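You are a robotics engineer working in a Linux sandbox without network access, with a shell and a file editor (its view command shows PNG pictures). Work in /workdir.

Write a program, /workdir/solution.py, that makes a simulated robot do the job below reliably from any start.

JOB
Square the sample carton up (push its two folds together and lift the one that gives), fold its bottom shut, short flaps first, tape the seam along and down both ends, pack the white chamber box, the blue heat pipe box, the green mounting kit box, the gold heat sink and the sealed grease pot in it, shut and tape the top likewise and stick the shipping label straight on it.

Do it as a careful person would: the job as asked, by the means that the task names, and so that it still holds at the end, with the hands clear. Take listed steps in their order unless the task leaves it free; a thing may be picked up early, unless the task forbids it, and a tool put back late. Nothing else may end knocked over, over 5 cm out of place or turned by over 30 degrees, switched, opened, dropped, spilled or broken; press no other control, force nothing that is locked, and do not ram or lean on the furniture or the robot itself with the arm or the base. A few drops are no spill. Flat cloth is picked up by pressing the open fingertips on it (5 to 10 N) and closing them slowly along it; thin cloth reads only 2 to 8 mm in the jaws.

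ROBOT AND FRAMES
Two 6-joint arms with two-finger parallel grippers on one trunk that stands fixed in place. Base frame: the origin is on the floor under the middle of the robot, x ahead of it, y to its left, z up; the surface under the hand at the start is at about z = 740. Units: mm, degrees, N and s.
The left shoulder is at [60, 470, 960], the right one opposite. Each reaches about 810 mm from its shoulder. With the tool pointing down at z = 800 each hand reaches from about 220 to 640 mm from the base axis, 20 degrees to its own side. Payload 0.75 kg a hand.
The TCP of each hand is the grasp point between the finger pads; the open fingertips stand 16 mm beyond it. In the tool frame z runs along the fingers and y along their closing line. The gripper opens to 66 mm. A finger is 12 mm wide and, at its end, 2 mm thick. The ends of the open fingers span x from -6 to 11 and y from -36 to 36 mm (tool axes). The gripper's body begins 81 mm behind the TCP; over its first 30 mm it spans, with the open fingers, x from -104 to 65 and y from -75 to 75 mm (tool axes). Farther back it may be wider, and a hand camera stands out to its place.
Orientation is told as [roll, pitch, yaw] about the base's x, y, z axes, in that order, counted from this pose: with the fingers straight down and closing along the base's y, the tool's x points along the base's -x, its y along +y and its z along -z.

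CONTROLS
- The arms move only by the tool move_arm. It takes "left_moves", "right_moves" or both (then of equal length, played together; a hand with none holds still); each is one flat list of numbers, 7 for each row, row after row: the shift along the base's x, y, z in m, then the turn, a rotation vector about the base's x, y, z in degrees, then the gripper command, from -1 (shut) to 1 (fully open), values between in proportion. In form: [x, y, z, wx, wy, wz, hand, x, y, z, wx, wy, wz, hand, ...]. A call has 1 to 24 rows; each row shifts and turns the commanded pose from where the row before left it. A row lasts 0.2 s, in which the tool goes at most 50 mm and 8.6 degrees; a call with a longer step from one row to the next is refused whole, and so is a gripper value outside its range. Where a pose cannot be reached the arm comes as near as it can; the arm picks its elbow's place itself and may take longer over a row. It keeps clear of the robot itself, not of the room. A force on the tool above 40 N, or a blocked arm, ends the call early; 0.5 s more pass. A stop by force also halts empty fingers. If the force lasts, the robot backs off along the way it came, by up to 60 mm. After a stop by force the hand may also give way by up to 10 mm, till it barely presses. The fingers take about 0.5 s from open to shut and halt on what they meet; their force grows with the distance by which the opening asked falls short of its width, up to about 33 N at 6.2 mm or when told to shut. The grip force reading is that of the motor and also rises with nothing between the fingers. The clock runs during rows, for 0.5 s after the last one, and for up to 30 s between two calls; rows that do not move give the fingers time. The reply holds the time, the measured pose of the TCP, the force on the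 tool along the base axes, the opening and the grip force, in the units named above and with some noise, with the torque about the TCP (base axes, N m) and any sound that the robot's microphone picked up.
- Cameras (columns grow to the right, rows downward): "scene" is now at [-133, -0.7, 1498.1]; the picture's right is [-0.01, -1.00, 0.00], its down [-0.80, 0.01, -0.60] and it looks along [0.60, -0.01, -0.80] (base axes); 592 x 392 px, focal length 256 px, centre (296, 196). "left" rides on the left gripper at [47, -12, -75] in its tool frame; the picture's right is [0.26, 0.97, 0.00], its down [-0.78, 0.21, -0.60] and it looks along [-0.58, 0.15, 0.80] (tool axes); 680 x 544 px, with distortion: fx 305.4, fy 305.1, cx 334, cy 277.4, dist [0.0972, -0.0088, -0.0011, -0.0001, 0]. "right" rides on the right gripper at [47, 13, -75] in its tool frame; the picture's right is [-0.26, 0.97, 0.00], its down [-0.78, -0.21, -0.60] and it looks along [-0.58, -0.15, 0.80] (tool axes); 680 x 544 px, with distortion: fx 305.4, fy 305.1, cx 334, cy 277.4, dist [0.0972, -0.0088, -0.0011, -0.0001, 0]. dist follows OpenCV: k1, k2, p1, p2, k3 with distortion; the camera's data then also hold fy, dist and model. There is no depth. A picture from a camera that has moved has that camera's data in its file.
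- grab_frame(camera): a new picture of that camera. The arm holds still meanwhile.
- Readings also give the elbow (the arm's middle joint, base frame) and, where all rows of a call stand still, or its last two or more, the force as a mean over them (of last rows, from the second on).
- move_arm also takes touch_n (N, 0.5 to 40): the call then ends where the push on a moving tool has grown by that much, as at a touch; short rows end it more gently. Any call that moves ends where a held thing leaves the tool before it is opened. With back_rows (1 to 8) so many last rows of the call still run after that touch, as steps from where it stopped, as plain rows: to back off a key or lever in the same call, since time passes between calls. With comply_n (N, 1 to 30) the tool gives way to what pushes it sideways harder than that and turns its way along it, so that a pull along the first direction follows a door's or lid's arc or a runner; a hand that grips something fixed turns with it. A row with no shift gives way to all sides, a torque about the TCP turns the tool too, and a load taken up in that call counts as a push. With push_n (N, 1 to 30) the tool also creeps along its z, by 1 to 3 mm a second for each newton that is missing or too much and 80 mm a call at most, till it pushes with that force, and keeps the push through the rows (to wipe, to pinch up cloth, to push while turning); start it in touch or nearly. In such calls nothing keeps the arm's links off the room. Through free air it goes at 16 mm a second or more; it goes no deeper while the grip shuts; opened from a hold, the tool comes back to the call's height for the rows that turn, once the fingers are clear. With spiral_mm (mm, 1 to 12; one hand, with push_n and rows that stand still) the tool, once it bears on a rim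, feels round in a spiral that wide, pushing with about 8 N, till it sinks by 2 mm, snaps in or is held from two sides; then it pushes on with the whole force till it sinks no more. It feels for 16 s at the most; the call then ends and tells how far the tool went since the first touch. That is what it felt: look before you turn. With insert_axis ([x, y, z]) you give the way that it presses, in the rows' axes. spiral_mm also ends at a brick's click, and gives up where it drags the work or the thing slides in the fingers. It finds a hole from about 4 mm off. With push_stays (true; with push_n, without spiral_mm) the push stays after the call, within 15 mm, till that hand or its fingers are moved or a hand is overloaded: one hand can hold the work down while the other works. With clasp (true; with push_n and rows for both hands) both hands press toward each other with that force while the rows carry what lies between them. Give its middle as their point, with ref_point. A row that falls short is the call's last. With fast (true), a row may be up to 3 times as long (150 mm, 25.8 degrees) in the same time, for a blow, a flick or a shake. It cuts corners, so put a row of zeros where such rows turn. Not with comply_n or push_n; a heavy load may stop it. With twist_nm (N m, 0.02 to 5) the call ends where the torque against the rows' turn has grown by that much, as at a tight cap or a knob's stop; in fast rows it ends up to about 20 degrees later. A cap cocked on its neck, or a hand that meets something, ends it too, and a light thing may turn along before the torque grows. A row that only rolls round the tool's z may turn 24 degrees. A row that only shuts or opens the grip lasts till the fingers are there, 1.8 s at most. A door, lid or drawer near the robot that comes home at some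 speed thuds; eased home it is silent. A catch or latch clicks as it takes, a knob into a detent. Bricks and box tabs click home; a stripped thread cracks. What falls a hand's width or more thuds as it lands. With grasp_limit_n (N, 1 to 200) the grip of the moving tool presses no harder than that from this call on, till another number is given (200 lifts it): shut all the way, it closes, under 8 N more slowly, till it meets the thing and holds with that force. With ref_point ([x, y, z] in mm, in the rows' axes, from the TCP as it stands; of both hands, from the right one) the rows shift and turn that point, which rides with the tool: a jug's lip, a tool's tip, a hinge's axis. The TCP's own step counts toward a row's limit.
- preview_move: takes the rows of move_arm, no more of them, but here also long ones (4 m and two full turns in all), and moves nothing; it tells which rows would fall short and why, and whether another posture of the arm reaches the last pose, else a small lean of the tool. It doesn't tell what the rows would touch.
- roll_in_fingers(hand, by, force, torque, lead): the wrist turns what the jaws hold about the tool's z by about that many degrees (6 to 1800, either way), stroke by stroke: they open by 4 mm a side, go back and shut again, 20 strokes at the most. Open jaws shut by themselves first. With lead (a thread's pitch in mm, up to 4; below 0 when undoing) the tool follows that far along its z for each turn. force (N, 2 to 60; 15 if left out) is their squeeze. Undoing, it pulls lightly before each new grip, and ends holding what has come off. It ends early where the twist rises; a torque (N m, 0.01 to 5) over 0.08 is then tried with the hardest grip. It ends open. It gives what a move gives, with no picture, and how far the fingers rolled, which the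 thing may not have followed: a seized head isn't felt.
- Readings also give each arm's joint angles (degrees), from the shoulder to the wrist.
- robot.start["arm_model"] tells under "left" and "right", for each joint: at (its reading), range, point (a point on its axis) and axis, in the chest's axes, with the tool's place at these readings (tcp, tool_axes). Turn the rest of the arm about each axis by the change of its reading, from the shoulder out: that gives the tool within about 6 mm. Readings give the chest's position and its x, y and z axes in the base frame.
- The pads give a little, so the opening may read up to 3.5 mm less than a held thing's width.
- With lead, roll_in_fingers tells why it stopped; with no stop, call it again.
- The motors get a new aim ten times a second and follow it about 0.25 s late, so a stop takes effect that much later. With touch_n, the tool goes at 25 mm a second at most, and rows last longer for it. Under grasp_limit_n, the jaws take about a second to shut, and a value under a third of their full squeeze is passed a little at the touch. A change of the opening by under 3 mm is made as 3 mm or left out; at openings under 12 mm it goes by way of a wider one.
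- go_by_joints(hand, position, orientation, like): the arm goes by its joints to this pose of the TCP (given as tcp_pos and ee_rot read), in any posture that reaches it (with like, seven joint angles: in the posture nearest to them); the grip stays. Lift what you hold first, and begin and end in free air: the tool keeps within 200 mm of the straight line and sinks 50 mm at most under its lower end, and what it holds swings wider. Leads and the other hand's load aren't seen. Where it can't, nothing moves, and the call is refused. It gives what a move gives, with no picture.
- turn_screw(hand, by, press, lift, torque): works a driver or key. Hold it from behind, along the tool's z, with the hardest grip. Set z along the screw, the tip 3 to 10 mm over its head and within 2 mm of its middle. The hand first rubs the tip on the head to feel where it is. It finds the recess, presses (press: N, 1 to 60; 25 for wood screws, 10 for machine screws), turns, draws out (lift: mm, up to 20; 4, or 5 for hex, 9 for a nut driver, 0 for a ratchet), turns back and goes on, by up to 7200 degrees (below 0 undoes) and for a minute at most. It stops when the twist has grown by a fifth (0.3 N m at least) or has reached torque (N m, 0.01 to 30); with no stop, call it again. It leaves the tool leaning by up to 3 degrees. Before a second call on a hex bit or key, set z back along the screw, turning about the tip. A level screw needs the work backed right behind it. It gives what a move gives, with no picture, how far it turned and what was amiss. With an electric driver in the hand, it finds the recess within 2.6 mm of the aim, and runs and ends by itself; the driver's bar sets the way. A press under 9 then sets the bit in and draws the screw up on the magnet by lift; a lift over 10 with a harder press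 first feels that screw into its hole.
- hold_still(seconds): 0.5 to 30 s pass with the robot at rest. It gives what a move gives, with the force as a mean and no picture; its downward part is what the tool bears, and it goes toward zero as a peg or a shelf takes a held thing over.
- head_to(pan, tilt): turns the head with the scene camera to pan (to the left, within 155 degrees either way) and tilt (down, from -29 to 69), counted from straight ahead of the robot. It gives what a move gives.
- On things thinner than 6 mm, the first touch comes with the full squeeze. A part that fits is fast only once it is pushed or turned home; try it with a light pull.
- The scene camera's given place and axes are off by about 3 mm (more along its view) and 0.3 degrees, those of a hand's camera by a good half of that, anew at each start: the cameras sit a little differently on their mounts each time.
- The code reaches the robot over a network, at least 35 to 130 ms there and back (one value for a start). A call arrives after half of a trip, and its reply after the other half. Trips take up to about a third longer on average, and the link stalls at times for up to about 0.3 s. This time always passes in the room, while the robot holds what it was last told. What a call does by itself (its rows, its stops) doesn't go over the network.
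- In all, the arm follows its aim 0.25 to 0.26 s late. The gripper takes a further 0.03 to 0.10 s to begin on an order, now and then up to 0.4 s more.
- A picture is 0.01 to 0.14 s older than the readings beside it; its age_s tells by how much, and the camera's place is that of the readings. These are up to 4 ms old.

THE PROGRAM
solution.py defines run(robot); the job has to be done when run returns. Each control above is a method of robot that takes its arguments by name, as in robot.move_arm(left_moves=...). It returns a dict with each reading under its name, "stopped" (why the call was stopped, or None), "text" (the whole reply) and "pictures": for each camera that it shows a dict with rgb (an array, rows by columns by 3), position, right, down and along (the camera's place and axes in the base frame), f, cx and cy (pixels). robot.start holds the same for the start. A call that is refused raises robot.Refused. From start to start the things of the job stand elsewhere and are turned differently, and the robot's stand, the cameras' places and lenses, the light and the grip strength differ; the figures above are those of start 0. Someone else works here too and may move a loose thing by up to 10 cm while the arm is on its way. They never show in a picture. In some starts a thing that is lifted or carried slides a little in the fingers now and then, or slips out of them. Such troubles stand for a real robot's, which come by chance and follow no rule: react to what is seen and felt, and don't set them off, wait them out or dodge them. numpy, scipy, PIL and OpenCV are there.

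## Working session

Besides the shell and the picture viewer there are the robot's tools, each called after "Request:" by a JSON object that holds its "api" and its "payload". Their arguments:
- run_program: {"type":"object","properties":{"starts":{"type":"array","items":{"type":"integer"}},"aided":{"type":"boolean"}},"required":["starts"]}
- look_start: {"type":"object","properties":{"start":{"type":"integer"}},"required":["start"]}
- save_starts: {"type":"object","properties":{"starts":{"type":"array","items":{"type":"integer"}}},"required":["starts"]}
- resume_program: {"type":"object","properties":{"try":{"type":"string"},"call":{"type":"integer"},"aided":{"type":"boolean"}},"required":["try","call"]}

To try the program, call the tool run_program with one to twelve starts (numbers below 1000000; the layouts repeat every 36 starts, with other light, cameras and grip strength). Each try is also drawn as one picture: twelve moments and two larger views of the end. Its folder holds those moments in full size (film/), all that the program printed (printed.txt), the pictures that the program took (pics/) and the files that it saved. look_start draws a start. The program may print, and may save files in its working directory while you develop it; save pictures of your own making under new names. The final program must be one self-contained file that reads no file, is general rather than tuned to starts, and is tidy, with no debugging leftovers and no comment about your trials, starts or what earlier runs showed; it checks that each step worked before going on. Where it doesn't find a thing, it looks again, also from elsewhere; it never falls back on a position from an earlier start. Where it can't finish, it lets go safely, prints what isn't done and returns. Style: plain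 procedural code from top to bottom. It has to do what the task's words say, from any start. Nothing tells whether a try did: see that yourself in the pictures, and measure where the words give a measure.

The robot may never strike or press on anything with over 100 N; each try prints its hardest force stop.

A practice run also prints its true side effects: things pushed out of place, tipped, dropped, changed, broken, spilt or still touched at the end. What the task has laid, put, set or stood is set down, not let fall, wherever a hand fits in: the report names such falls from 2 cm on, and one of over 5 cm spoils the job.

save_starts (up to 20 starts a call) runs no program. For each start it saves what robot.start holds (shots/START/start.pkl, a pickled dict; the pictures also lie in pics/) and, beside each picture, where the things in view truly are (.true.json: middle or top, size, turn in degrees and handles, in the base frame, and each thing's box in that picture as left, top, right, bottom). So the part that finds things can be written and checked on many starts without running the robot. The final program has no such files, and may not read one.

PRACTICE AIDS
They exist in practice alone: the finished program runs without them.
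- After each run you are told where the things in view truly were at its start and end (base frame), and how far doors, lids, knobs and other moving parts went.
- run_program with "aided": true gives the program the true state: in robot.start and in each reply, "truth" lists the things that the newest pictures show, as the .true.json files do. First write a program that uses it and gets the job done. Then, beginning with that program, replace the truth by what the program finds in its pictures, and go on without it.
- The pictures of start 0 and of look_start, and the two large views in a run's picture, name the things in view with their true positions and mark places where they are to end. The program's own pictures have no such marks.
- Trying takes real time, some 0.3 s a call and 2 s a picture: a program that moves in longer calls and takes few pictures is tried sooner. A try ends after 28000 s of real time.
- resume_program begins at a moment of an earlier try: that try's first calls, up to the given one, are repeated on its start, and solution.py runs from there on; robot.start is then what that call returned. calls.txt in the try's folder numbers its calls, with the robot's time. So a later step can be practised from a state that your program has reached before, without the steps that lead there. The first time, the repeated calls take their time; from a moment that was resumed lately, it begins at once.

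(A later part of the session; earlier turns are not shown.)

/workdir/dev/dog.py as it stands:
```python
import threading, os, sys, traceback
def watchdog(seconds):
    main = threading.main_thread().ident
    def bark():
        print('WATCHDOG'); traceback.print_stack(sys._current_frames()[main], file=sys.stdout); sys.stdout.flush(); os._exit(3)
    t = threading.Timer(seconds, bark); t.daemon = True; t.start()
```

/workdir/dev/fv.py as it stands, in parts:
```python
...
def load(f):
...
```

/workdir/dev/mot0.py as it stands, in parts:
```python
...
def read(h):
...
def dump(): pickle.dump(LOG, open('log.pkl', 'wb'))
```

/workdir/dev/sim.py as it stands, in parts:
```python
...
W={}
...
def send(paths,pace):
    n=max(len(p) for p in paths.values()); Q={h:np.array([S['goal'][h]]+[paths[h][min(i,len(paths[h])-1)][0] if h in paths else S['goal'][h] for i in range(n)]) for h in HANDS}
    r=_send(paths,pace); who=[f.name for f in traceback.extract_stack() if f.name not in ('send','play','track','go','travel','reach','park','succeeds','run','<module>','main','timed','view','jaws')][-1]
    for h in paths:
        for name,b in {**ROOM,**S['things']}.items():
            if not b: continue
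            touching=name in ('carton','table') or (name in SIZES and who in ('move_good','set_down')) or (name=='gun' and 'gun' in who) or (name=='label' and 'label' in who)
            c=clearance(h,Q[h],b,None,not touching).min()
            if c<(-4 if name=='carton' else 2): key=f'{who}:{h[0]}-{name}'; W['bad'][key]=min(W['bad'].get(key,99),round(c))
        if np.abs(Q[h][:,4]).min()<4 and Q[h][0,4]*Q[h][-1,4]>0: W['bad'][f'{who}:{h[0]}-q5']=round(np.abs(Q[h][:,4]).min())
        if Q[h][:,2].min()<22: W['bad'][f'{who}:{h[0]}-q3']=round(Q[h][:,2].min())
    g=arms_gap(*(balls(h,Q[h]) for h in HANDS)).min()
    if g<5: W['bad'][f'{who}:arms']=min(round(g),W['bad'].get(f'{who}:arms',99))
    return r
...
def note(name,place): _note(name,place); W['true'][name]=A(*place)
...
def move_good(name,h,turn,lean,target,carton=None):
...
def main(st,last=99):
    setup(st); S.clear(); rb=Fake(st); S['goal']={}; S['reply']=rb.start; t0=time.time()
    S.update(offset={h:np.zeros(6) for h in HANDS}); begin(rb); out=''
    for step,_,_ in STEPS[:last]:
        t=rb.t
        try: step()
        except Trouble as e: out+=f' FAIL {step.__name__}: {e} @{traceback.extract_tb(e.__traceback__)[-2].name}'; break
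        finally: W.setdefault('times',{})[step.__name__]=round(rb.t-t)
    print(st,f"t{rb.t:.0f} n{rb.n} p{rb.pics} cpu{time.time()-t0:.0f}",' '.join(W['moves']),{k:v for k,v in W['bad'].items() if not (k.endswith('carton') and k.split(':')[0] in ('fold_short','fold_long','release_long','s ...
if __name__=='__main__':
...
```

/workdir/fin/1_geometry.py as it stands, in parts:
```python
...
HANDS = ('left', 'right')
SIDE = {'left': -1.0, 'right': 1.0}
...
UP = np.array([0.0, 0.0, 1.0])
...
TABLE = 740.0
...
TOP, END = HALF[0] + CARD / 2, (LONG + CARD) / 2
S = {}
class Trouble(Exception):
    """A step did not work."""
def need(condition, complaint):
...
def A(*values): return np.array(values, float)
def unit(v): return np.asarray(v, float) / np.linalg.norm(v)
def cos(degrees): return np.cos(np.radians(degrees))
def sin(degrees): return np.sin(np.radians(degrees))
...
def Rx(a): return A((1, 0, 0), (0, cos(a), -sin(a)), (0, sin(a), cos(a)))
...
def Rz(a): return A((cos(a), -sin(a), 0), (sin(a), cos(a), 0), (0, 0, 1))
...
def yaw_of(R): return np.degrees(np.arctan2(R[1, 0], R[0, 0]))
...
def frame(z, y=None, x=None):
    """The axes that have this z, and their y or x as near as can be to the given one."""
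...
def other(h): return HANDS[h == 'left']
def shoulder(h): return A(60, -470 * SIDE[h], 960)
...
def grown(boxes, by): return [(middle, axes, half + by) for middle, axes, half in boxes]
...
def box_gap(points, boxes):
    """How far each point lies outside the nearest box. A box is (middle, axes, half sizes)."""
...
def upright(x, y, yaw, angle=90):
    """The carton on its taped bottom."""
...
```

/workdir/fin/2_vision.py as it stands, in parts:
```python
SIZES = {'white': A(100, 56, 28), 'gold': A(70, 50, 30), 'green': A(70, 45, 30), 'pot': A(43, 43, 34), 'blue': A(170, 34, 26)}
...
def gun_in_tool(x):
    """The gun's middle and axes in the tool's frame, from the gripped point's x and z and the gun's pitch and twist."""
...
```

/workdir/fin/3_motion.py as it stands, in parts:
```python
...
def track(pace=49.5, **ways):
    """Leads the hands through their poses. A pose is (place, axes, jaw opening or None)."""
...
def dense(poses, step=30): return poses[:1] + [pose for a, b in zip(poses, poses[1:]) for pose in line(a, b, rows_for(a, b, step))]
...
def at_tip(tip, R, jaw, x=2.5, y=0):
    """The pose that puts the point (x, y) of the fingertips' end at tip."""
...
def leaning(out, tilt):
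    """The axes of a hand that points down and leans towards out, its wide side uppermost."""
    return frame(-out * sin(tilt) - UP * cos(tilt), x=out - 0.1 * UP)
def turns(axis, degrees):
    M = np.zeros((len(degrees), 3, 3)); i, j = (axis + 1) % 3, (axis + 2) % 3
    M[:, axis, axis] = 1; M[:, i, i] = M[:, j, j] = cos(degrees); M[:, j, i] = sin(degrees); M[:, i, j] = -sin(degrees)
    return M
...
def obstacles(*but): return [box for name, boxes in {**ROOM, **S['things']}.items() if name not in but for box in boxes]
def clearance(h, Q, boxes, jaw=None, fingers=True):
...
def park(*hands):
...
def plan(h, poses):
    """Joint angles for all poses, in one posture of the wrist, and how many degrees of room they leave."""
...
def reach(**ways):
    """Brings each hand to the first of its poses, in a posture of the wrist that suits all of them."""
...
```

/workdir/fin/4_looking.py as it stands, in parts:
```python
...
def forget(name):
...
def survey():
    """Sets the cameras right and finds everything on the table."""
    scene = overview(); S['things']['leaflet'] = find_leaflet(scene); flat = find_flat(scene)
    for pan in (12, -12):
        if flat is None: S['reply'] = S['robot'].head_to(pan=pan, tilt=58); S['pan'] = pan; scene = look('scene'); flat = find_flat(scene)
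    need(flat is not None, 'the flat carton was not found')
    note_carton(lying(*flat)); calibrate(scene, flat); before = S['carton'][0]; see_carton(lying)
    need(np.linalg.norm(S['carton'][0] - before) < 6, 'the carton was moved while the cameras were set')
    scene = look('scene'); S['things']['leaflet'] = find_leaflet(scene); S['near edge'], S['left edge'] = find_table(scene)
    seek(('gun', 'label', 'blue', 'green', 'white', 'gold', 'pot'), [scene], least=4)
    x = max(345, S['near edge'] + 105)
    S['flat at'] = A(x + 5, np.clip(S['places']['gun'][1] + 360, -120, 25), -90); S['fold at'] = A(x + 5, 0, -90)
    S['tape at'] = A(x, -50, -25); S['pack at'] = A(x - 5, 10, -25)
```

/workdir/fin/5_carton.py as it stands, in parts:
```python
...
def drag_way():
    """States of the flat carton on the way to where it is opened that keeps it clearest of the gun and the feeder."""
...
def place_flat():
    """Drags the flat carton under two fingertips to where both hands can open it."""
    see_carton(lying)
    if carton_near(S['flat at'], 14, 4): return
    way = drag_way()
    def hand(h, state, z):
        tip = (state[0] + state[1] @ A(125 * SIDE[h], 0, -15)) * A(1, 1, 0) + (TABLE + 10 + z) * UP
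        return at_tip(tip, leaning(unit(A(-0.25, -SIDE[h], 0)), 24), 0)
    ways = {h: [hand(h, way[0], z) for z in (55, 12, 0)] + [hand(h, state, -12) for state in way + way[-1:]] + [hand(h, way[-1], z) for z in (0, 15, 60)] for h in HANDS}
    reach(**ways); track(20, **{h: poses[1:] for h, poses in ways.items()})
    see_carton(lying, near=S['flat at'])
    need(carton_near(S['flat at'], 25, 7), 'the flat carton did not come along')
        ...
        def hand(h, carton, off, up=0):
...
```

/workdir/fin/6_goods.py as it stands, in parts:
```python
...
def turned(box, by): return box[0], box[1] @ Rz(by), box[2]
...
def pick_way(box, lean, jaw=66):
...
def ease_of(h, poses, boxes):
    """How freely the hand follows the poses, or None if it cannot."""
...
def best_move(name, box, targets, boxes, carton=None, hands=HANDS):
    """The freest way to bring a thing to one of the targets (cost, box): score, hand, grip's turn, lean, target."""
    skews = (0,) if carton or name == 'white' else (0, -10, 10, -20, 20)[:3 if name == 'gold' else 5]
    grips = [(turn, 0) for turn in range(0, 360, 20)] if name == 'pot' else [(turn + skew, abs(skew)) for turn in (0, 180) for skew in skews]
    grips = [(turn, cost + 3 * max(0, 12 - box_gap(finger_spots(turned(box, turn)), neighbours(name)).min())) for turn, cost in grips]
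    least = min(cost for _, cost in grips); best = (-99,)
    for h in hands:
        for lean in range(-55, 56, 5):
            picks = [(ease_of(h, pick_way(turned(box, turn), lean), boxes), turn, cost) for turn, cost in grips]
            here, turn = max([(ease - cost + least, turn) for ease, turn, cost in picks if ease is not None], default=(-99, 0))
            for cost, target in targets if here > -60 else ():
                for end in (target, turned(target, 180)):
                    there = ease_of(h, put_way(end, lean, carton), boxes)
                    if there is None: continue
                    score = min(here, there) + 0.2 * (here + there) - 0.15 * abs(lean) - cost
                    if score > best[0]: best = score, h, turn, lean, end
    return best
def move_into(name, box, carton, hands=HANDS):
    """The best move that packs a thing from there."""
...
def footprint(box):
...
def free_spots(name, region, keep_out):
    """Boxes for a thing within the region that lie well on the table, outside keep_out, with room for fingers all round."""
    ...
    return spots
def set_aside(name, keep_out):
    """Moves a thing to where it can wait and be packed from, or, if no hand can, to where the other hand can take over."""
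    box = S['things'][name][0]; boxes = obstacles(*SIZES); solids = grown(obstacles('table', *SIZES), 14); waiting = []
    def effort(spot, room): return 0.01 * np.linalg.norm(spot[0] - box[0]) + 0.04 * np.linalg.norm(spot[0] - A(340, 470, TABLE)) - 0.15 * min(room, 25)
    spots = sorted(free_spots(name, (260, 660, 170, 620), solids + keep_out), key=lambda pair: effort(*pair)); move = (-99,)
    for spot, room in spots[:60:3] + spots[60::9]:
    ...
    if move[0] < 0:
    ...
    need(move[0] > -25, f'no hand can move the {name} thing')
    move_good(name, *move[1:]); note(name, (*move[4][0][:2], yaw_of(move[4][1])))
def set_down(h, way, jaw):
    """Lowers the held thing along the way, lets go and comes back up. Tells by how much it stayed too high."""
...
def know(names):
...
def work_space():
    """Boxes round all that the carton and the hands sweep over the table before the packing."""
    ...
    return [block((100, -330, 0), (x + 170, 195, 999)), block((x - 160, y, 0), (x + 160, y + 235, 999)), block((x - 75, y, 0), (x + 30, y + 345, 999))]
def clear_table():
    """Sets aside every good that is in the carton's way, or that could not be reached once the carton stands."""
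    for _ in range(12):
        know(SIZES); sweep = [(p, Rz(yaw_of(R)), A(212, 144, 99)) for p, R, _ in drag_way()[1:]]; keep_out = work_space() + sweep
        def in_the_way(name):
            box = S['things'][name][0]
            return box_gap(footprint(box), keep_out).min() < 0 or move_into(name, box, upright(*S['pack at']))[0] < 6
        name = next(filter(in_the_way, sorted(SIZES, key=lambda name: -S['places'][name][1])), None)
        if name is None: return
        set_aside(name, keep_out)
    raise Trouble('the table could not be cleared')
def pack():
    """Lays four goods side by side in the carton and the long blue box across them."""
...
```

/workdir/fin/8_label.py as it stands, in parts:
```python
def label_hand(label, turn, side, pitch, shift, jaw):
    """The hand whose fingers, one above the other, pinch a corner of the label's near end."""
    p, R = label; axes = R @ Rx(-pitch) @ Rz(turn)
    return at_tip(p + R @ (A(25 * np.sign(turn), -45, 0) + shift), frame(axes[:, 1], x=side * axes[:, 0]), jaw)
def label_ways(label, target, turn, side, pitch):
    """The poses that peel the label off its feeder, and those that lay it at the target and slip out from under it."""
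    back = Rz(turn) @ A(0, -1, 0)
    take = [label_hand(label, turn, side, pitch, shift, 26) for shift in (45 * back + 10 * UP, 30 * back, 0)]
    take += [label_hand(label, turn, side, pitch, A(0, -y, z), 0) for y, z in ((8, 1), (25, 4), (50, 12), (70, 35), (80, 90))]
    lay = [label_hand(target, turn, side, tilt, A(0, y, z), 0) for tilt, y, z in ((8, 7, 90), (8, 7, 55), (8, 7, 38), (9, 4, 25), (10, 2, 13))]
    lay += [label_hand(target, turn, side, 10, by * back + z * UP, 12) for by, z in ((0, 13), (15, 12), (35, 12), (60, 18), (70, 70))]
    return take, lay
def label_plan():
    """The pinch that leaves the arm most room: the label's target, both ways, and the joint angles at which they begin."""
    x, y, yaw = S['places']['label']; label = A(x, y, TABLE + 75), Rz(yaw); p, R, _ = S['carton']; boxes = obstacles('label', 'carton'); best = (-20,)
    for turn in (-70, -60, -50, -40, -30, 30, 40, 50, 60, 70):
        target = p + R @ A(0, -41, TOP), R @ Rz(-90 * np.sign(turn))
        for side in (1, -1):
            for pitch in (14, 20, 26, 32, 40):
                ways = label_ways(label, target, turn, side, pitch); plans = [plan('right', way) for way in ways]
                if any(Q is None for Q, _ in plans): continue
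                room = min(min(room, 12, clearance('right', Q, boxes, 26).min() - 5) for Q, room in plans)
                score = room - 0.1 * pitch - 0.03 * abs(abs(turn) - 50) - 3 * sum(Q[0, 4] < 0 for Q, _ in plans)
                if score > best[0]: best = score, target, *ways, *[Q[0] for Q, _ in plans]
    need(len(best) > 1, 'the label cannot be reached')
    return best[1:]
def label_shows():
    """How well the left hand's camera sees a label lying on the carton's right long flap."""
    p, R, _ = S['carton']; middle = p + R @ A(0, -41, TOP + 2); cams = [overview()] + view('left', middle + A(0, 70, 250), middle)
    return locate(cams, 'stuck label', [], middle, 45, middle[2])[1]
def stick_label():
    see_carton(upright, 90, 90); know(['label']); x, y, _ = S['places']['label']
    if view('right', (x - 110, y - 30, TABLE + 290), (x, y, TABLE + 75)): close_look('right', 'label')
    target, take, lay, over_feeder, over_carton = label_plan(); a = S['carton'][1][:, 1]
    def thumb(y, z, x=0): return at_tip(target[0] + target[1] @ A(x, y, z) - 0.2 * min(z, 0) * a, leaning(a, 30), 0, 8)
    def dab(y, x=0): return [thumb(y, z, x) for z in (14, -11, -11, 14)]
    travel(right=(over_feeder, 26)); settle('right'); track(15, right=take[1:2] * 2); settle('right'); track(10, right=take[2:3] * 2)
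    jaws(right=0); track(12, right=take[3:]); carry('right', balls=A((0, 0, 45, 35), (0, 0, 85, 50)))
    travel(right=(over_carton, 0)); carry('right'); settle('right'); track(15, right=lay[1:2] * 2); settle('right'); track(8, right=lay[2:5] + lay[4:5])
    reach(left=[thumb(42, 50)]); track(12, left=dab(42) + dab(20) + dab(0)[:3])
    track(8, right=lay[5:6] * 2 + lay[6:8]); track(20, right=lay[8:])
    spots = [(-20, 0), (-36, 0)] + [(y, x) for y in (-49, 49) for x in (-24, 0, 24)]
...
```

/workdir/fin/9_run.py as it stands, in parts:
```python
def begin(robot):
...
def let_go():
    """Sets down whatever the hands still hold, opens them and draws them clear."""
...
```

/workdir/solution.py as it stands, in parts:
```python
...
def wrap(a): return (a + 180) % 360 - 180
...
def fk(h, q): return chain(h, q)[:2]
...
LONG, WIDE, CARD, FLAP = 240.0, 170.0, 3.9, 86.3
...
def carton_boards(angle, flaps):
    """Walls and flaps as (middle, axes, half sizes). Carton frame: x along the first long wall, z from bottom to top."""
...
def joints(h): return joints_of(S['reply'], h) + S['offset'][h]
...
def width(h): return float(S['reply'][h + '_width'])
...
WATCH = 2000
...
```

```bash
cd /workdir; python3 - <<'EOF'
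import re
def sub(f,a,b):
    s=open(f).read(); assert a in s,(f,a); open(f,'w').write(s.replace(a,b))
s=open('fin/6_goods.py').read()
i,j=s.index('def set_aside'),s.index('def set_down')
s=s[:i]+'''def pick_ease(h, box, boxes, leans=range(-55, 56, 5)): return max(ease_of(h, pick_way(turned(box, turn), lean), boxes) or 0 for turn in (0, 180) for lean in leans)
def draw_nearer(name):
    """Slides a thing that no hand can grip towards the nearer shoulder, under a fingertip."""
    middle, _, half = box = S['things'][name][0]; h = min(HANDS, key=lambda h: np.linalg.norm(middle - shoulder(h)))
    inward = unit((shoulder(h) - middle) * A(1, 1, 0)); others = obstacles('table', name)
    shifts = [far * Rz(turn) @ inward for far in (40, 60, 80, 100) for turn in range(-70, 71, 10)]
    shifts = [by for by in shifts if box_gap(footprint(box) + np.outer((0.3, 0.65, 1), by)[:, None], others).min() > 15]
    need(shifts, f'no hand can move the {name} thing')
    shift = max(shifts, key=lambda by: by @ inward)
    way = [at_tip(middle + share * shift + (half[2] + z) * UP, leaning(inward, 45), 0, 8) for share, z in ((0, 60), (0, 12), (0, -12), (1, -12), (1, 12), (1, 60))]
    park(other(h)); reach(**{h: way}); track(15, **{h: dense(way)}); forget(name)
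def set_aside(name, keep_out):
    """Moves a thing to where it can wait and be packed from; failing that, to where the left hand can take it over."""
    box = S['things'][name][0]; boxes = obstacles(*SIZES); solids = grown(obstacles('table', *SIZES), 14); move = (-99,)
    for h, region, corner in (('left', (260, 660, 170, 620), A(340, 470, TABLE)), ('right', (290, 640, -380, -100), A(500, -220, TABLE))):
        if move[0] > 15 or best_move(name, box, [(0, box)], boxes, hands=[h])[0] < -20: continue
        spots = [(0.01 * np.linalg.norm(spot[0] - box[0]) + 0.04 * np.linalg.norm(spot[0] - corner) - 0.15 * min(room, 25), spot) for spot, room in free_spots(name, region, solids + keep_out)]
        spots.sort(key=lambda pair: pair[0]); waiting = []
        for cost, spot in spots[:60:3] + spots[60::9]:
            if len(waiting) < 10 and move_into(name, spot, upright(*S['pack at']), [h])[0] > 12: waiting.append((cost - spots[0][0], spot))
        move = max(move, best_move(name, box, waiting, boxes, hands=[h]), key=lambda move: move[0])
    if move[0] < 0:
        spots = [spot for spot, _ in free_spots(name, (290, 560, -300, 260), solids) if np.linalg.norm(spot[0] - box[0]) > 40 and pick_ease('left', spot, boxes, (-25, 0, 25)) > 28]
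        spots = sorted(spots, key=lambda spot: np.linalg.norm(spot[0] - shoulder('right')))[:40:2]
        move = max(move, best_move(name, box, [(8, spot) for spot in spots], boxes), key=lambda move: move[0])
    if move[0] < -10: return draw_nearer(name)
    move_good(name, *move[1:]); note(name, (*move[4][0][:2], yaw_of(move[4][1])))
'''+s[j:]
i,j=s.index('def clear_table'),s.index('def pack()')
s=s[:i]+'''def clear_table():
    """Sets aside every good that is in the carton's way."""
    for _ in range(12):
        know(SIZES); keep_out = work_space() + [(p, Rz(yaw_of(R)), A(212, 144, 99)) for p, R, _ in drag_way()[1:]]
        names = [name for name in SIZES if box_gap(footprint(S['things'][name][0]), keep_out).min() < 0]
        if not names: return
        set_aside(max(names, key=lambda name: S['places'][name][1]), keep_out)
    raise Trouble('the table could not be cleared')
'''+s[j:]
open('fin/6_goods.py','w').write(s)
sub('fin/4_looking.py',"S['flat at'] = A(x + 5, np.clip(S['places']['gun'][1] + 360, -120, 25), -90); S['fold at'] = A(x + 5, 0, -90)",
 "y = np.clip(S['places']['gun'][1] + 370, -120, 40); S['flat at'] = A(x + 5, y, -90); S['fold at'] = A(x + 5, max(y, 0), -90)")
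sub('fin/5_carton.py',"""        tip = (state[0] + state[1] @ A(125 * SIDE[h], 0, -15)) * A(1, 1, 0) + (TABLE + 10 + z) * UP
        return at_tip(tip, leaning(unit(A(-0.25, -SIDE[h], 0)), 24), 0)""",
"""        tip = (state[0] + state[1] @ A(140 * SIDE[h], 0, 15)) * A(1, 1, 0) + (TABLE + 10 + z) * UP; inward = (shoulder(h) - tip) * A(1, 1, 0)
        return at_tip(tip, leaning(unit(inward), np.interp(np.linalg.norm(inward), (500, 700), (20, 42))), 0, 8)""")
s=open('fin/8_label.py').read()
i,j=s.index('def label_hand'),s.index('def label_shows')
s='''def label_hand(label, turn, side, pitch, shift, jaw):
    """The hand whose fingers, one above the other, pinch the label's near end."""
    p, R = label; axes = R @ Rx(-pitch) @ Rz(turn)
    return at_tip(p + R @ (A(np.clip(0.6 * turn, -25, 25), -45, 0) + shift), frame(axes[:, 1], x=side * axes[:, 0]), jaw)
def peel_way(label, turn, side, pitch):
    """The poses that pinch the label and draw it off its feeder."""
    back = Rz(turn) @ A(0, -1, 0)
    way = [label_hand(label, turn, side, pitch, shift, 26) for shift in (45 * back + 10 * UP, 30 * back, 0)]
    return way + [label_hand(label, turn, side, pitch, A(0, -y, z), 0) for y, z in ((8, 1), (25, 4), (50, 12), (70, 35), (80, 90))]
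def lay_way(target, turn, side, pitch):
    """The poses that set the label's drooping end down, swing its held end down after it, and slip out from under it."""
    back = Rz(turn) @ A(0, -1, 0); slope = 15 + 0.9 * pitch
    def swung(slope, up=0): return label_hand(target, turn, side, pitch, A(0, 100 * (1 - cos(slope)), 100 * sin(slope) + up), 0)
    way = [swung(slope, 50), swung(slope, 15)] + [swung(angle) for angle in np.linspace(slope - 2, 7.5, 4)]
    return way + [label_hand(target, turn, side, pitch, by * back + (z + 0.01 * by * (pitch - 10)) * UP, 12) for by, z in ((0, 13), (15, 12), (35, 12), (60, 18), (70, 70))]
def label_plan():
    """The pinch that leaves the arm most room: the label's target, both ways, and the joint angles at which they begin."""
    x, y, yaw = S['places']['label']; label = A(x, y, TABLE + 75), Rz(yaw); p, R, _ = S['carton']; best = (-20,)
    def freest(ways, cost):
        options = [(-99,)]
        for pitch, way in ways.items():
            Q, room = plan('right', way)
            if Q is None: continue
            gap = min(clearance('right', Q, obstacles('label'), 26, False).min(), clearance('right', Q, obstacles('label', 'carton'), 26).min())
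            options.append((min(room + 4, gap - 3, 12) - cost * pitch - 3 * (Q[0, 4] < 0), way, Q[0]))
        return max(options, key=lambda option: option[0])
    for turn in (-60, -50, -40, -30, -20, -10, 10, 20, 30, 40, 50):
        target = p + R @ A(0, -41, TOP), R @ Rz(-90 * np.sign(turn))
        for side in (1, -1):
            peel = freest({pitch: peel_way(label, turn, side, pitch) for pitch in (14, 20, 26, 32, 40, 48)}, 0.1)
            lay = freest({pitch: lay_way(target, turn, side, pitch) for pitch in (10, 20, 30, 38)}, 0.2)
            score = peel[0] + lay[0] - 0.03 * abs(turn + 40)
            if score > best[0]: best = score, target, peel[1], lay[1], peel[2], lay[2]
    need(len(best) > 1, 'the label cannot be reached')
    return best[1:]
'''+s[j:]
s=s.replace("track(8, right=lay[2:5] + lay[4:5])","track(8, right=lay[2:6] + lay[5:6])").replace("track(8, right=lay[5:6] * 2 + lay[6:8]); track(20, right=lay[8:])","track(8, right=lay[6:7] * 2 + lay[7:9]); track(20, right=lay[9:])")
open('fin/8_label.py','w').write(s)
s=open('dev/sim.py').read()
s=s.replace("real={k","""_draw=draw_nearer
def draw_nearer(name):
    b=S['things'][name][0]; T=[]; g=globals(); tr=g['track']; g['track']=lambda *a,**k:(T.append(k),tr(*a,**k)); _draw(name); g['track']=tr
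    w=list(T[-1].values())[0]; W['true'][name][:2]+=(w[-1][0]-w[0][0])[:2]; W['moves'].append(f"{name[:2]}DRAW{W['true'][name][:2].round()}")
_lp=label_plan
def label_plan():
    r=_lp(); t,take,lay=r[:3]; z=t[1].T@lay[0][1][:,2]; W['moves'].append(f"lab(t{np.degrees(np.arctan2(-z[0],np.hypot(z[1],z[2]))):.0f} p{np.degrees(np.arcsin(-take[0][1][2,2])):.0f}/{np.degrees(np.arctan2(-z[2],z[1])):.0f}{'n' if r[3][4]<0 else ''}{'N' if r[4][4]<0 else ''})"); return r
real={k""").replace("'shut_top','set_down'","'shut_top','set_down','clasp'").replace("name in SIZES and who in ('move_good','set_down')","name in SIZES and who in ('move_good','set_down','draw_nearer')")
open('dev/sim.py','w').write(s)
EOF
export OMP_NUM_THREADS=1 OPENBLAS_NUM_THREADS=1; (timeout 550 python3 dev/sim.py 0:18 > /tmp/s1.txt 2>&1 &  timeout 550 python3 dev/sim.py 18:36 > /tmp/s2.txt 2>&1; wait); cat /tmp/s1.txt /tmp/s2.txt | grep -v "^{" | tr -d "'" | sed -E 's/ n[0-9]+ p[0-9]+//; s/ whL-?[0-9]+ goL-?[0-9]+ grL-?[0-9]+ poL-?[0-9]+ blL-?[0-9]+/ ../'
```

```text
0 t407 cpu5 whL0[460,395] blL0[360,270] whL-5 goL-15 {place_flat:r-q5: 4}  FAIL pack: the right hand cannot follow its way from [603. -51. 847.] @reach
1 t758 cpu11 whL5[335,470] blL0[360,370] poL0[435,470] goL0[510,395] grR-25[565,-205] whL5 goL-15 grR-15 poL-5 blL0 lab(t-40 p11/10) {<lambda>:l-white: 0, <lambda>:r-q5: 1, <lambda>:l-carton: -26, <lambda>:r-carton: -26, <lambda>:r-gun: -36, <lambda>:r-robot: -15} 
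2 t776 cpu10 goL0[360,370] blL0[385,270] whL0[485,370] grL0[535,270] poR10[565,-155] whL-5 goL-15 grL-5 poR-20 blL-10 lab(t-50 p29/10) {<lambda>:l-white: 0, <lambda>:l-robot: 0, <lambda>:r-q5: 3, <lambda>:l-carton: -26, <lambda>:r-carton: -26, <lambda>:r-gun: -34, <lambda>:r-robot: -15} 
3 t666 cpu5 whL0[360,495] .. lab(t20 p13/38) {<lambda>:l-white: 0, <lambda>:l-carton: -27, <lambda>:r-carton: -26, <lambda>:r-gun: -36} 
4 t411 cpu5 goL0[335,470] whL0[335,370] whL-5 goL10 {<lambda>:l-white: 0, <lambda>:l-carton: -26, <lambda>:r-carton: -26, <lambda>:r-gun: -36}  FAIL pack: the left hand cannot follow its way from [623. 138. 847.] @reach
5 t720 cpu8 goL0[335,470] blL0[360,370] whL-5 goL10 grL-35[335,470] grL-5 poL-10 blL0 lab(t-50 p29/10) {<lambda>:l-carton: -26, <lambda>:r-carton: -26, <lambda>:r-gun: -36, <lambda>:l-white: 0, <lambda>:r-robot: -15} 
6 t697 cpu7 whL0[335,470] goL0[335,570] .. lab(t-10 p26/20) {<lambda>:l-white: 0, <lambda>:l-carton: -26, <lambda>:r-carton: -26, <lambda>:r-gun: -37, <lambda>:r-robot: -15} 
7 t710 cpu7 grL0[335,470] whL-5 goL-55[310,370] goL-15 grL5 poL-5 blL0 lab(t-30 p40/10) {<lambda>:l-carton: -26, <lambda>:r-carton: -26, <lambda>:r-gun: -36, <lambda>:l-white: 0, <lambda>:r-robot: -15} 
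8 t716 cpu9 whL0[335,470] goL0[335,370] ..[390,200] blL-30 lab(t-30 p40/10) {<lambda>:l-white: 0, <lambda>:l-carton: -26, <lambda>:r-carton: -26, <lambda>:r-gun: -37, <lambda>:l-pot: -2, <lambda>:r-robot: -15} 
9 t414 cpu6 goL0[335,370] whL0[460,370] whL-5 goL-15 {<lambda>:l-white: 0, <lambda>:r-q5: 2, <lambda>:l-carton: -26, <lambda>:r-carton: -26, <lambda>:r-gun: -34}  FAIL pack: the left hand cannot follow its way from [607. 115. 847.] @reach
10 t480 cpu9 whL0[335,420] poL0[435,445] grL0[335,320] whL5 goL-15 grL-5 poL-5 {<lambda>:l-white: 0, <lambda>:r-q5: 2, <lambda>:l-carton: -26, <lambda>:r-carton: -26, <lambda>:r-gun: -34}  FAIL pack: the left hand cannot follow its way from [609.  72. 843.] @reach
11 t691 cpu6 whL0[285,320] whL-5 goL-15 grR-25 poL-30 blL0 lab(t-40 p11/10) {<lambda>:l-white: 0, <lambda>:r-q5: 3, <lambda>:l-carton: -26, <lambda>:r-carton: -26, <lambda>:r-gun: -34, <lambda>:l-pot: -2, <lambda>:r-robot: -15} 
12 t393 cpu5 blL0[335,395] whL0[335,295] whL-5 {<lambda>:l-white: 0, <lambda>:r-q5: 3, <lambda>:l-carton: -26, <lambda>:r-carton: -26, <lambda>:r-gun: -34}  FAIL pack: the right hand cannot follow its way from [596. -38. 847.] @reach
13 t690 cpu8 poL0[335,470] grL-5[410,395] .. lab(t10 p47/38) {<lambda>:l-carton: -26, <lambda>:r-carton: -26, <lambda>:r-gun: -36, <lambda>:l-robot: -14, <lambda>:l-white: 0, <lambda>:r-robot: -15} 
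14 t142 cpu6 whL0[335,420] poL0[335,320] blL0[485,370] goL-45[560,295] {<lambda>:l-white: 0}  FAIL place_flat: the right hand cannot follow its way from [ 323. -313.  823.] @reach
15 t126 cpu2 goL0[285,320] blL10[485,370]   FAIL place_flat: the right hand cannot follow its way from [ 288. -305.  823.] @reach
16 t760 cpu11 blL0[335,445] whL0[335,345] poL0[435,370] grL0[485,445] goR-20[565,-205] whL-5 goR5 grL-5 poL-5 blL0 lab(t-40 p11/10) {<lambda>:l-white: 0, <lambda>:r-q5: 4, <lambda>:l-carton: -26, <lambda>:r-carton: -26, <lambda>:r-gun: -34, <lambda>:r-robot: -15} 
17 t745 cpu8 goL0[335,495] whL0[435,495] grR-40[490,50] grL-10[535,420] .. lab(t-10 p26/20) {<lambda>:l-white: 0, <lambda>:l-carton: -26, <lambda>:r-carton: -26, <lambda>:r-gun: -37, <lambda>:r-robot: -15} 
18 t138 cpu5 whL0[335,470] blL0[360,370] poL0[435,470]   FAIL place_flat: the right hand cannot follow its way from [ 301. -255.  823.] @reach
19 t700 cpu7 blL0[335,445] whL0[435,370] whL-5 goL-15 grR-15 poL-5 blL0 lab(t-40 p11/10) {place_flat:r-q5: 1} 
20 t109 cpu4 whL0[335,420] poL0[435,445]   FAIL place_flat: the right hand cannot follow its way from [ 299. -314.  823.] @reach
21 t742 cpu8 whL10[285,445] grL0[385,495] whL-5 goR30[490,-230] goR5 grL-5 poL-5 blL0 lab(t-40 p20/10)  
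22 t725 cpu8 goL5[335,445] grL0[335,545] whL0[435,370] .. lab(t-20 p24/20) {lay_tape:r-leaflet: -1} 
23 t125 cpu3 whL0[360,420] blL0[435,320] grL0[535,445]   FAIL place_flat: the right hand cannot follow its way from [ 276. -265.  823.] @reach
24 t679 cpu6 goL0[410,445] .. lab(t-10 p47/20)  
25 t701 cpu8 blL0[335,445] whL0[310,270] .. lab(t-30 p12/10) {place_flat:r-q5: 4} 
26 t679 cpu6 blL0[335,495] .. lab(t-20 p44/20) {move_good:l-robot: -9} 
27 t95 cpu1 whL-10[285,395]   FAIL place_flat: the right hand cannot follow its way from [ 286. -263.  823.] @reach
28 t717 cpu8 goL0[310,370] whL0[310,270] blL0[460,395] .. lab(t-20 p13/20) {place_flat:r-q5: 3} 
29 t713 cpu9 whL0[335,470] grL0[335,370] whL5 goL-25[290,250] goL-15 grL-5 poL-5 blL0 lab(t-40 p29/10)  
30 t710 cpu6 whL0[360,470] whL5 goL-25 grL-30[335,470] grL0 poL-5 blL-10 lab(t-40 p15/10)  
31 t401 cpu6 goL0[335,470] blL0[485,470] whL5 goL10   FAIL pack: the left hand cannot follow its way from [640. 108. 847.] @reach
32 t705 cpu6 whL0[510,420] grR-15[565,-205] whL-5 goL-15 grR-15 poL-5 blL0 lab(t-40 p11/10) {<lambda>:l-white: 0, <lambda>:r-q5: 3, <lambda>:l-carton: -26, <lambda>:r-carton: -26, <lambda>:r-gun: -34, <lambda>:r-robot: -15} 
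33 t715 cpu8 goL0[410,370] blL0[335,545] whL-5 goL-15 grL-55[335,445] grL-5 poL-5 blL0 lab(t-30 p12/10) {<lambda>:l-carton: -26, <lambda>:r-carton: -26, <lambda>:r-gun: -37, <lambda>:l-white: 0, <lambda>:l-pot: -2, <lambda>:r-robot: -15} 
34 t111 cpu2 whL0[335,370] goL0[460,370] {<lambda>:l-white: 0}  FAIL place_flat: the right hand cannot follow its way from [ 317. -296.  823.] @reach
35 t152 cpu6 whL0[335,370] goL0[460,370] poL0[360,270] grL25[560,370] {<lambda>:l-white: 0}  FAIL place_flat: the right hand cannot follow its way from [ 340. -347.  823.] @reach
```

```bash
cd /workdir; cat > dev/ed.py <<'EOF'
def sub(f,a,b):
    f=f if '/' in f else __import__('glob').glob(f'/workdir/fin/{f}_*.py')[0]; s=open(f).read(); assert s.count(a)>=1,(f,a); open(f,'w').write(s.replace(a,b))
def put(f,start,end,new):
    f=f if '/' in f else __import__('glob').glob(f'/workdir/fin/{f}_*.py')[0]; s=open(f).read(); i=s.index(start); j=s.index(end,i+1) if end else len(s); open(f,'w').write(s[:i]+new+s[j:])
EOF
cat > dev/all.sh <<'EOF'
#!/bin/bash
cd /workdir; export OMP_NUM_THREADS=1 OPENBLAS_NUM_THREADS=1; (timeout 570 python3 dev/sim.py ${1:-0:18} $3 > /tmp/s1.txt 2>&1 &  timeout 570 python3 dev/sim.py ${2:-18:36} $3 > /tmp/s2.txt 2>&1; wait); cat /tmp/s1.txt /tmp/s2.txt | grep -v "^{" | tr -d "'" | sed -E 's/ n[0-9]+ p[0-9]+//; s/ cpu[0-9]+//; s/ whL-?[0-9]+ goL-?[0-9]+ grL-?[0-9]+ poL-?[0-9]+ blL-?[0-9]+ / .. /; s/(..)L0\[[0-9,]+\]/\1/g'; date
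EOF
chmod +x dev/all.sh; python3 - <<'EOF'
exec(open('/workdir/dev/ed.py').read())
sub('3','def turns(axis','''def pressing(h, tip):
    """The pose that puts the shut fingers' end on tip, leaning the more towards the shoulder the farther off it is."""
    inward = (shoulder(h) - tip) * A(1, 1, 0)
    return at_tip(tip, leaning(unit(inward), np.interp(np.linalg.norm(inward), (250, 450, 600, 760), (-10, 5, 22, 50))), 0, 8)
def turns(axis''')
put('5','    def hand(h, state, z):','    ways = {h: [hand(h, way[0], z)','    def hand(h, state, z): return pressing(h, (state[0] + state[1] @ A(135 * SIDE[h], 0, 0)) * A(1, 1, 0) + (TABLE + 10 + z) * UP)\n')
sub('6','at_tip(middle + share * shift + (half[2] + z) * UP, leaning(inward, 45), 0, 8)','pressing(h, middle + share * shift + (half[2] + z) * UP)')
sub('6',"(0, -10, 10, -20, 20)[:3 if name == 'gold' else 5]","(0, -10, 10)")
sub('/workdir/dev/sim.py',"T.append(k),tr(*a,**k)); _draw(name); g['track']=tr","T.append(k),tr(*a,**k))\n    try: _draw(name)\n    finally: g['track']=tr")
sub('/workdir/dev/sim.py',"'view','jaws')","'view','jaws','<lambda>')")
EOF
dev/all.sh
```

```text
0 t720 wh bl whL-5 goL-15 grDRAW[ 532. -106.] grR-15 poL-25 blL-20 lab(t-60 p22/10)  
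1 t758 whL5[335,470] bl po go grR-25[565,-205] whL5 goL-15 grR-15 poL-5 blL0 lab(t-40 p11/10)  
2 t775 go bl wh gr poR10[565,-155] whL-5 goL-15 grL-5 poR-20 blL-10 lab(t-50 p29/10)  
3 t667 wh .. lab(t20 p13/38)  
4 t714 go wh whL-5 goL10 grDRAW[546. 183.] grL5 poL-5 blL0 lab(t-40 p35/10)  
5 t720 go bl whL-5 goL10 grL-35[335,470] grL-5 poL-10 blL0 lab(t-50 p29/10)  
6 t698 wh go .. lab(t-10 p26/20)  
7 t710 gr whL-5 goL-55[310,370] goL-15 grL5 poL-5 blL0 lab(t-30 p40/10)  
8 t717 wh go whL5 goL-15 grL-5 poL-5 blL20[390,200] blL-30 lab(t-30 p40/10)  
9 t740 go wh whL-5 goL-15 grDRAW[532. 164.] grL10 poL-5 blDRAW[ 561. -136.] blR-15 lab(t-50 p29/10)  
10 t739 wh po gr whL5 goL-15 grL-5 poL-5 blDRAW[549. 138.] blL-20 lab(t-40 p11/10) {draw_nearer:l-carton: -15} 
11 t691 wh whL-5 goL-15 grR-25 poL-30 blL0 lab(t-40 p11/10)  
12 t744 bl wh whL-5 goDRAW[526. -93.] goR-5[490,-205] goR5 grR-20 poL-35 blL0 lab(t-40 p11/10) {draw_nearer:r-carton: -6} 
13 t690 po grL-5[410,395] .. lab(t10 p47/38) {move_good:l-robot: -14} 
14 t734 wh po bl goL-45[560,295] .. lab(t-40 p11/10)  
15 t727 go blL10[485,370] whL-5 goL-15 grR-25 poL-5 blL0 lab(t-50 p29/10)  
16 t760 bl wh po gr goR-20[565,-205] whL-5 goR5 grL-5 poL-5 blL0 lab(t-40 p11/10)  
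17 t745 go wh grR-40[490,50] grL-10[535,420] .. lab(t-10 p26/20)  
18 t751 wh bl po whL5 goL-15 grL-15[335,470] grL-5 poL-5 blL0 lab(t-40 p11/10) {move_good:l-carton: -9} 
19 t700 bl wh whL-5 goL-15 grR-15 poL-5 blL0 lab(t-40 p11/10)  
20 t695 wh po whL5 goL-15 grR-30 poL-5 blL0 lab(t-40 p15/10)  
21 t742 whL10[285,445] gr whL-5 goR30[490,-230] goR5 grL-5 poL-5 blL0 lab(t-40 p20/10)  
22 t726 goL5[335,445] gr wh .. lab(t-20 p24/20) {lay_tape:r-leaflet: -1} 
23 t762 wh bl gr whL5 goDRAW[511. 119.] goDRAW[435. 178.] goL35[285,420] goL-15 grL-5 poL-5 blL0 lab(t-40 p35/10) {draw_nearer:l-carton: -21} 
24 t679 go .. lab(t-10 p47/20)  
25 t702 bl wh .. lab(t-30 p12/10)  
26 t679 bl .. lab(t-20 p44/20) {move_good:l-robot: -9} 
27 t724 whL-10[285,395] whL-5 goL-15 grL-20[540,125] grL20[410,445] grL-5 poL-5 blL0 lab(t-30 p40/10) {move_good:l-carton: -10} 
28 t717 go wh bl .. lab(t-20 p13/20)  
29 t713 wh gr whL5 goL-25[290,250] goL-15 grL-5 poL-5 blL0 lab(t-40 p29/10)  
30 t710 wh whL5 goL-25 grL-30[335,470] grL0 poL-5 blL-10 lab(t-40 p15/10)  
31 t708 go bl whL5 goL10 grDRAW[565. 155.] grL5 poL-5 blL0 lab(t-40 p35/10)  
32 t705 wh grR-15[565,-205] whL-5 goL-15 grR-15 poL-5 blL0 lab(t-40 p11/10)  
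33 t716 go bl whL-5 goL-15 grL-55[335,445] grL-5 poL-5 blL0 lab(t-30 p12/10)  
34 t724 wh go whL-5 goL-15 grL-20[360,370] grL-5 poL5 blL-5 lab(t-40 p11/10)  
35 t756 wh go po grL25[560,370] .. lab(t-40 p35/10)  
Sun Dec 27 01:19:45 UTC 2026
```

```bash
cd /workdir; python3 - <<'EOF'
exec(open('/workdir/dev/ed.py').read())
put('6','    shifts = [far * Rz(turn)','def set_aside','''    def way(shift): return [pressing(h, middle + share * shift + (half[2] + z) * UP) for share, z in ((0, 60), (0, 12), (0, -12), (1, -12), (1, 12), (1, 60))]
    shifts = [far * Rz(turn) @ inward for far in (40, 60, 80, 100) for turn in range(-70, 71, 10)]
    shifts = [by for by in shifts if box_gap(footprint(box) + np.outer((0.3, 0.65, 1), by)[:, None], others).min() > 15 and (ease_of(h, way(by), others) or 0) > 18]
    need(shifts, f'no hand can move the {name} thing')
    poses = way(max(shifts, key=lambda by: by @ inward))
    park(other(h)); reach(**{h: poses}); track(15, **{h: dense(poses)}); forget(name)
''')
EOF
cat > dev/wrap.py <<'EOF'
# ---- development wrapper ----
import pickle, time, glob
cv2.setNumThreads(1)
CALLS = []; LOG = open('log.txt', 'w'); T = {}; SEEN = {}; D = {'call0': 0}
FULL = {'white': 'white chamber box', 'blue': 'blue heat pipe box', 'green': 'green mounting kit box', 'gold': 'gold heat sink', 'pot': 'sealed grease pot', 'label': 'shipping label', 'gun': 'red tape gun', 'stuck label': 'shipping label'}
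def fmt(v):
    if isinstance(v, (np.ndarray, list, tuple)): return '[' + ' '.join(fmt(x) for x in v) + ']'
    if isinstance(v, (float, np.floating)): return f'{v:.2f}'.rstrip('0').rstrip('.') if abs(v) < 3 else f'{v:.0f}'
    return str(v)
def log(*a): print(len(CALLS) + D['call0'], *[fmt(v) for v in a], file=LOG, flush=True)
def ints(v): return np.round(v).astype(int)
def caller(): return '<'.join([f.name for f in traceback.extract_stack() if f.name not in ('call', 'caller', 'send', 'play', 'track', 'go', 'succeeds', 'run', '<module>', 'run_all', 'step', 'spied', '<lambda>')][:-4:-1])
class Spy:
    def __init__(s, robot): s.r = robot; s.start = robot.start; s.Refused = robot.Refused
    def __getattr__(s, name):
        def call(**kw):
            try: r = getattr(s.r, name)(**kw)
            except s.Refused as e: log('REFUSED', name, str(e)[:200], caller()); raise
            for t in r.get('truth', []):
                n = t['name']; old = T.get(n)
                if old and n in FULL.values() and n != FULL['gun'] and n != FULL['label'] and not any(len(S['held'][h]) or S['jaw'][h] < 5 for h in HANDS) and np.linalg.norm(A(*old['centre']) - t['centre']) > 12 and SEEN[n] == len(CALLS) - 1: log('JUMPED', n, old['centre'], t['centre'], caller())
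                T[n] = t; SEEN[n] = len(CALLS)
            CALLS.append((name, kw, {k: v for k, v in r.items() if k not in ('pictures',)}, pickle.loads(pickle.dumps({k: S.get(k) for k in ('aim', 'goal', 'offset', 'fix', 'gun held', 'carton')})), caller()))
            if r['stopped']: log('STOP', r['stopped'][:75], caller())
            extra = [l for l in r['text'].splitlines() if not any(l.startswith(k) for k in ('time_s', 'left_', 'right_', 'chest', 'head pan', 'left joints', 'right joints', 'taken', 'stops so far'))]
            if extra and not r['stopped'] and not all(set(l.split()) <= {'heard:', 'rip'} for l in extra): log('TEXT', ' | '.join(extra)[:160], caller())
            return r
        return call
def live(n): return T[n] if SEEN.get(n) == len(CALLS) - 1 else None
def spy(name, after):
    f = globals()[name]
    def spied(*a, **k):
        r = f(*a, **k)
        try: after(r, *a, **k)
        except Exception as e: log('spy failed', name, repr(e))
        return r
    globals()[name] = spied
def flaps(end): return [T.get(f'sample carton {w} {end} flap', {}).get('now') for w in ('front', 'back', 'left', 'right')]
def carton_error():
    c = live('sample carton'); p, R, angle = S['carton']
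    if not c: return ''
    return fmt(ints(p + R @ carton_boards(angle)[0][0] - c['centre'] if R[2, 2] < 0.5 else min((p + s * R[:, 1] * WIDE / 2 - c['centre'] for s in (-1, 1)), key=np.linalg.norm))) + f" {wrap(yaw_of(R) - c['yaw'], 180):.0f}"
def after_locate(r, cams, name, hide, near=None, *a):
    t = T.get(FULL[name]); period = 360 if name in ('gun', 'label') else 180
    if near is not None or r[1] > 0.5: log('see' if near is not None else 'seek', name, len(cams), ints(r[0]), r[1], *(['err', ints([*(r[0][:2] - t['centre'][:2]), wrap(r[0][2] - t['yaw'], period)])] if t else []))
spy('locate', after_locate)
spy('find_carton', lambda r, *a: r[1] > 0.55 or log('fit', ints(r[0]), r[1]) if not D.update(share=r[1]) else 0)
spy('see_carton', lambda r, *a, **k: log('carton', ints([*S['carton'][0][:2], yaw_of(S['carton'][1]), S['carton'][2]]), ints(r), D['share'], 'err', carton_error(), flaps('top' if S['carton'][0][2] < 800 and S['carton'][1][2, 2] > 0.5 else 'bottom') if T else ''))
spy('calibrate', lambda r, *a: log('cal', S['offset']['left'].round(1), S['offset']['right'].round(1), 'err', carton_error()))
spy('find_held_gun', lambda r, *a: log('held', r[0].round(1), r[1], width('right'), gun_error(r[0])))
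def gun_error(x):
    g = live(FULL['gun'])
    if not g: return ''
    p, R = fk('right', joints('right')); d = p + R @ gun_in_tool(x)[0] - g['centre']
    return 'err(e a z) ' + fmt(ints(S['carton'][1].T @ d))
spy('tape_shows', lambda r, *a: D.setdefault('tape', []).append(round(r, 2)))
spy('tape_gaps', lambda r, *a: log('tape', D.pop('tape'), r))
def after_put(r, name, h, turn, lean, target, carton=None):
    t = T.get(FULL[name]); log('put', name, h, lean, ints(target[0]), 'high', float(r), *(['err', ints(t['centre'] - target[0]), ints(wrap(t['yaw'] - yaw_of(target[1]), 180)), t['tilt']] if t and live(FULL[name]) else []))
spy('move_good', after_put)
spy('draw_nearer', lambda r, name: log('drew', name, T.get(FULL[name], {}).get('centre')))
spy('label_plan', lambda r: log('label plan', ints(r[0][0]), ints(yaw_of(r[0][1])), ints(r[3]), ints(r[4])))
def checkpoint(name):
    n = len(CALLS) + D['call0']; pickle.dump(({k: v for k, v in S.items() if k != 'robot'}, n, T), open(f'ck_{name}.pkl', 'wb')); pickle.dump(CALLS, open('calls.pkl', 'wb'))
    log('==', name, float(S['reply']['time_s']), f'cpu {time.process_time():.0f}')
def succeeds(step, tries):
    checkpoint(step.__name__)
    for _ in range(min(tries, TRIES)):
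        try:
            step(); return True
        except (Trouble, S['robot'].Refused) as trouble: log('TROUBLE', trouble, '@', '<'.join(f.name for f in traceback.extract_tb(trouble.__traceback__)[::-1] if f.name not in ('need', 'spied', 'succeeds')))
        try: let_go()
        except (Trouble, S['robot'].Refused) as trouble: log('LETGO', trouble)
    return False
def run(robot):
    watchdog(WATCH); robot = Spy(robot); first = 0
    try:
        if RESUME:
            state, D['call0'], truth = pickle.load(open(f'/workdir/runs/{RESUME[0]}/ck_{RESUME[1]}.pkl', 'rb')); S.update(state, robot=robot); T.update(truth); SEEN.update({n: -9 for n in T}); first = [s[0].__name__ for s in STEPS].index(RESUME[1])
        else: begin(robot)
        for step, tries, _ in STEPS[first:]:
            if not succeeds(step, tries): return log('GAVE UP')
            if step.__name__ == LAST: return checkpoint('last')
        park(*HANDS); log('DONE', float(S['reply']['time_s']), f'cpu {time.process_time():.0f}')
    except Exception: log('CRASH', traceback.format_exc()[-900:])
    finally: pickle.dump(CALLS, open('calls.pkl', 'wb'))
EOF
cat > dev/build.sh <<'EOF'
#!/bin/bash
# build.sh [last step] [run step]
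cd /workdir; (echo "import os; os.environ['OMP_NUM_THREADS'] = os.environ['OPENBLAS_NUM_THREADS'] = '1'"; cat dev/dog.py fin/[1-9]_*.py; echo "WATCH, TRIES, LAST, RESUME = ${WATCH:-4200}, ${TRIES:-9}, '$1', '$2 $3'.split()"; cat dev/wrap.py) > solution.py; python3 -m py_compile solution.py
EOF
chmod +x dev/build.sh; dev/build.sh; dev/all.sh 10,12 23,0
```

```text
10 t760 wh po gr whL5 goL-15 grL-5 poL-5 blDRAW[577. 158.] blL15[390,200] blL-30 lab(t-40 p11/10)  
12 t745 bl wh whL-5 goDRAW[ 538. -106.] goR-15[490,-205] goR5 grR-20 poL-35 blL0 lab(t-40 p11/10)  
23 t398 wh bl gr whL5   FAIL pack: no hand can move the gold thing @draw_nearer
0 t720 wh bl whL-5 goL-15 grDRAW[ 532. -106.] grR-15 poL-25 blL-20 lab(t-60 p22/10)  
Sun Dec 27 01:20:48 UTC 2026
```

```bash
cd /workdir; python3 - <<'EOF'
exec(open('/workdir/dev/ed.py').read())
sub('6','''def set_aside(name, keep_out):
    """Moves a thing to where it can wait and be packed from; failing that, to where the left hand can take it over."""''','''def move_aside(name, keep_out):
    """The best move to where a thing can wait and be packed from; failing that, to where the left hand can take it over."""''')
sub('6','''    if move[0] < -10: return draw_nearer(name)
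''','''    return move
def set_aside(name, keep_out):
    move = move_aside(name, keep_out)
    if move[0] < -10: return draw_nearer(name)
''')
sub('6','''    """Sets aside every good that is in the carton's way."""''','''    """Sets aside every good that is in the carton's way, and those that will be awkward to reach once it stands."""''')
sub('6','''        if not names: return
''','''        names = names or [name for name in SIZES if move_into(name, S['things'][name][0], upright(*S['pack at']))[0] < 0 and move_aside(name, keep_out)[0] > 0]
        if not names: return
''')
EOF
TRIES=2 dev/build.sh; dev/all.sh 23,27 18,8 12
```

```text
23 t517 wh bl gr goL40[285,270] ..  
27 t492 whL-10[285,395] grL20[410,445] ..  
18 t522 wh bl po grL-20[510,395] ..  
8 t508 wh go blL20[540,75] blL15[460,445] ..  
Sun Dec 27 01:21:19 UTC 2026
```

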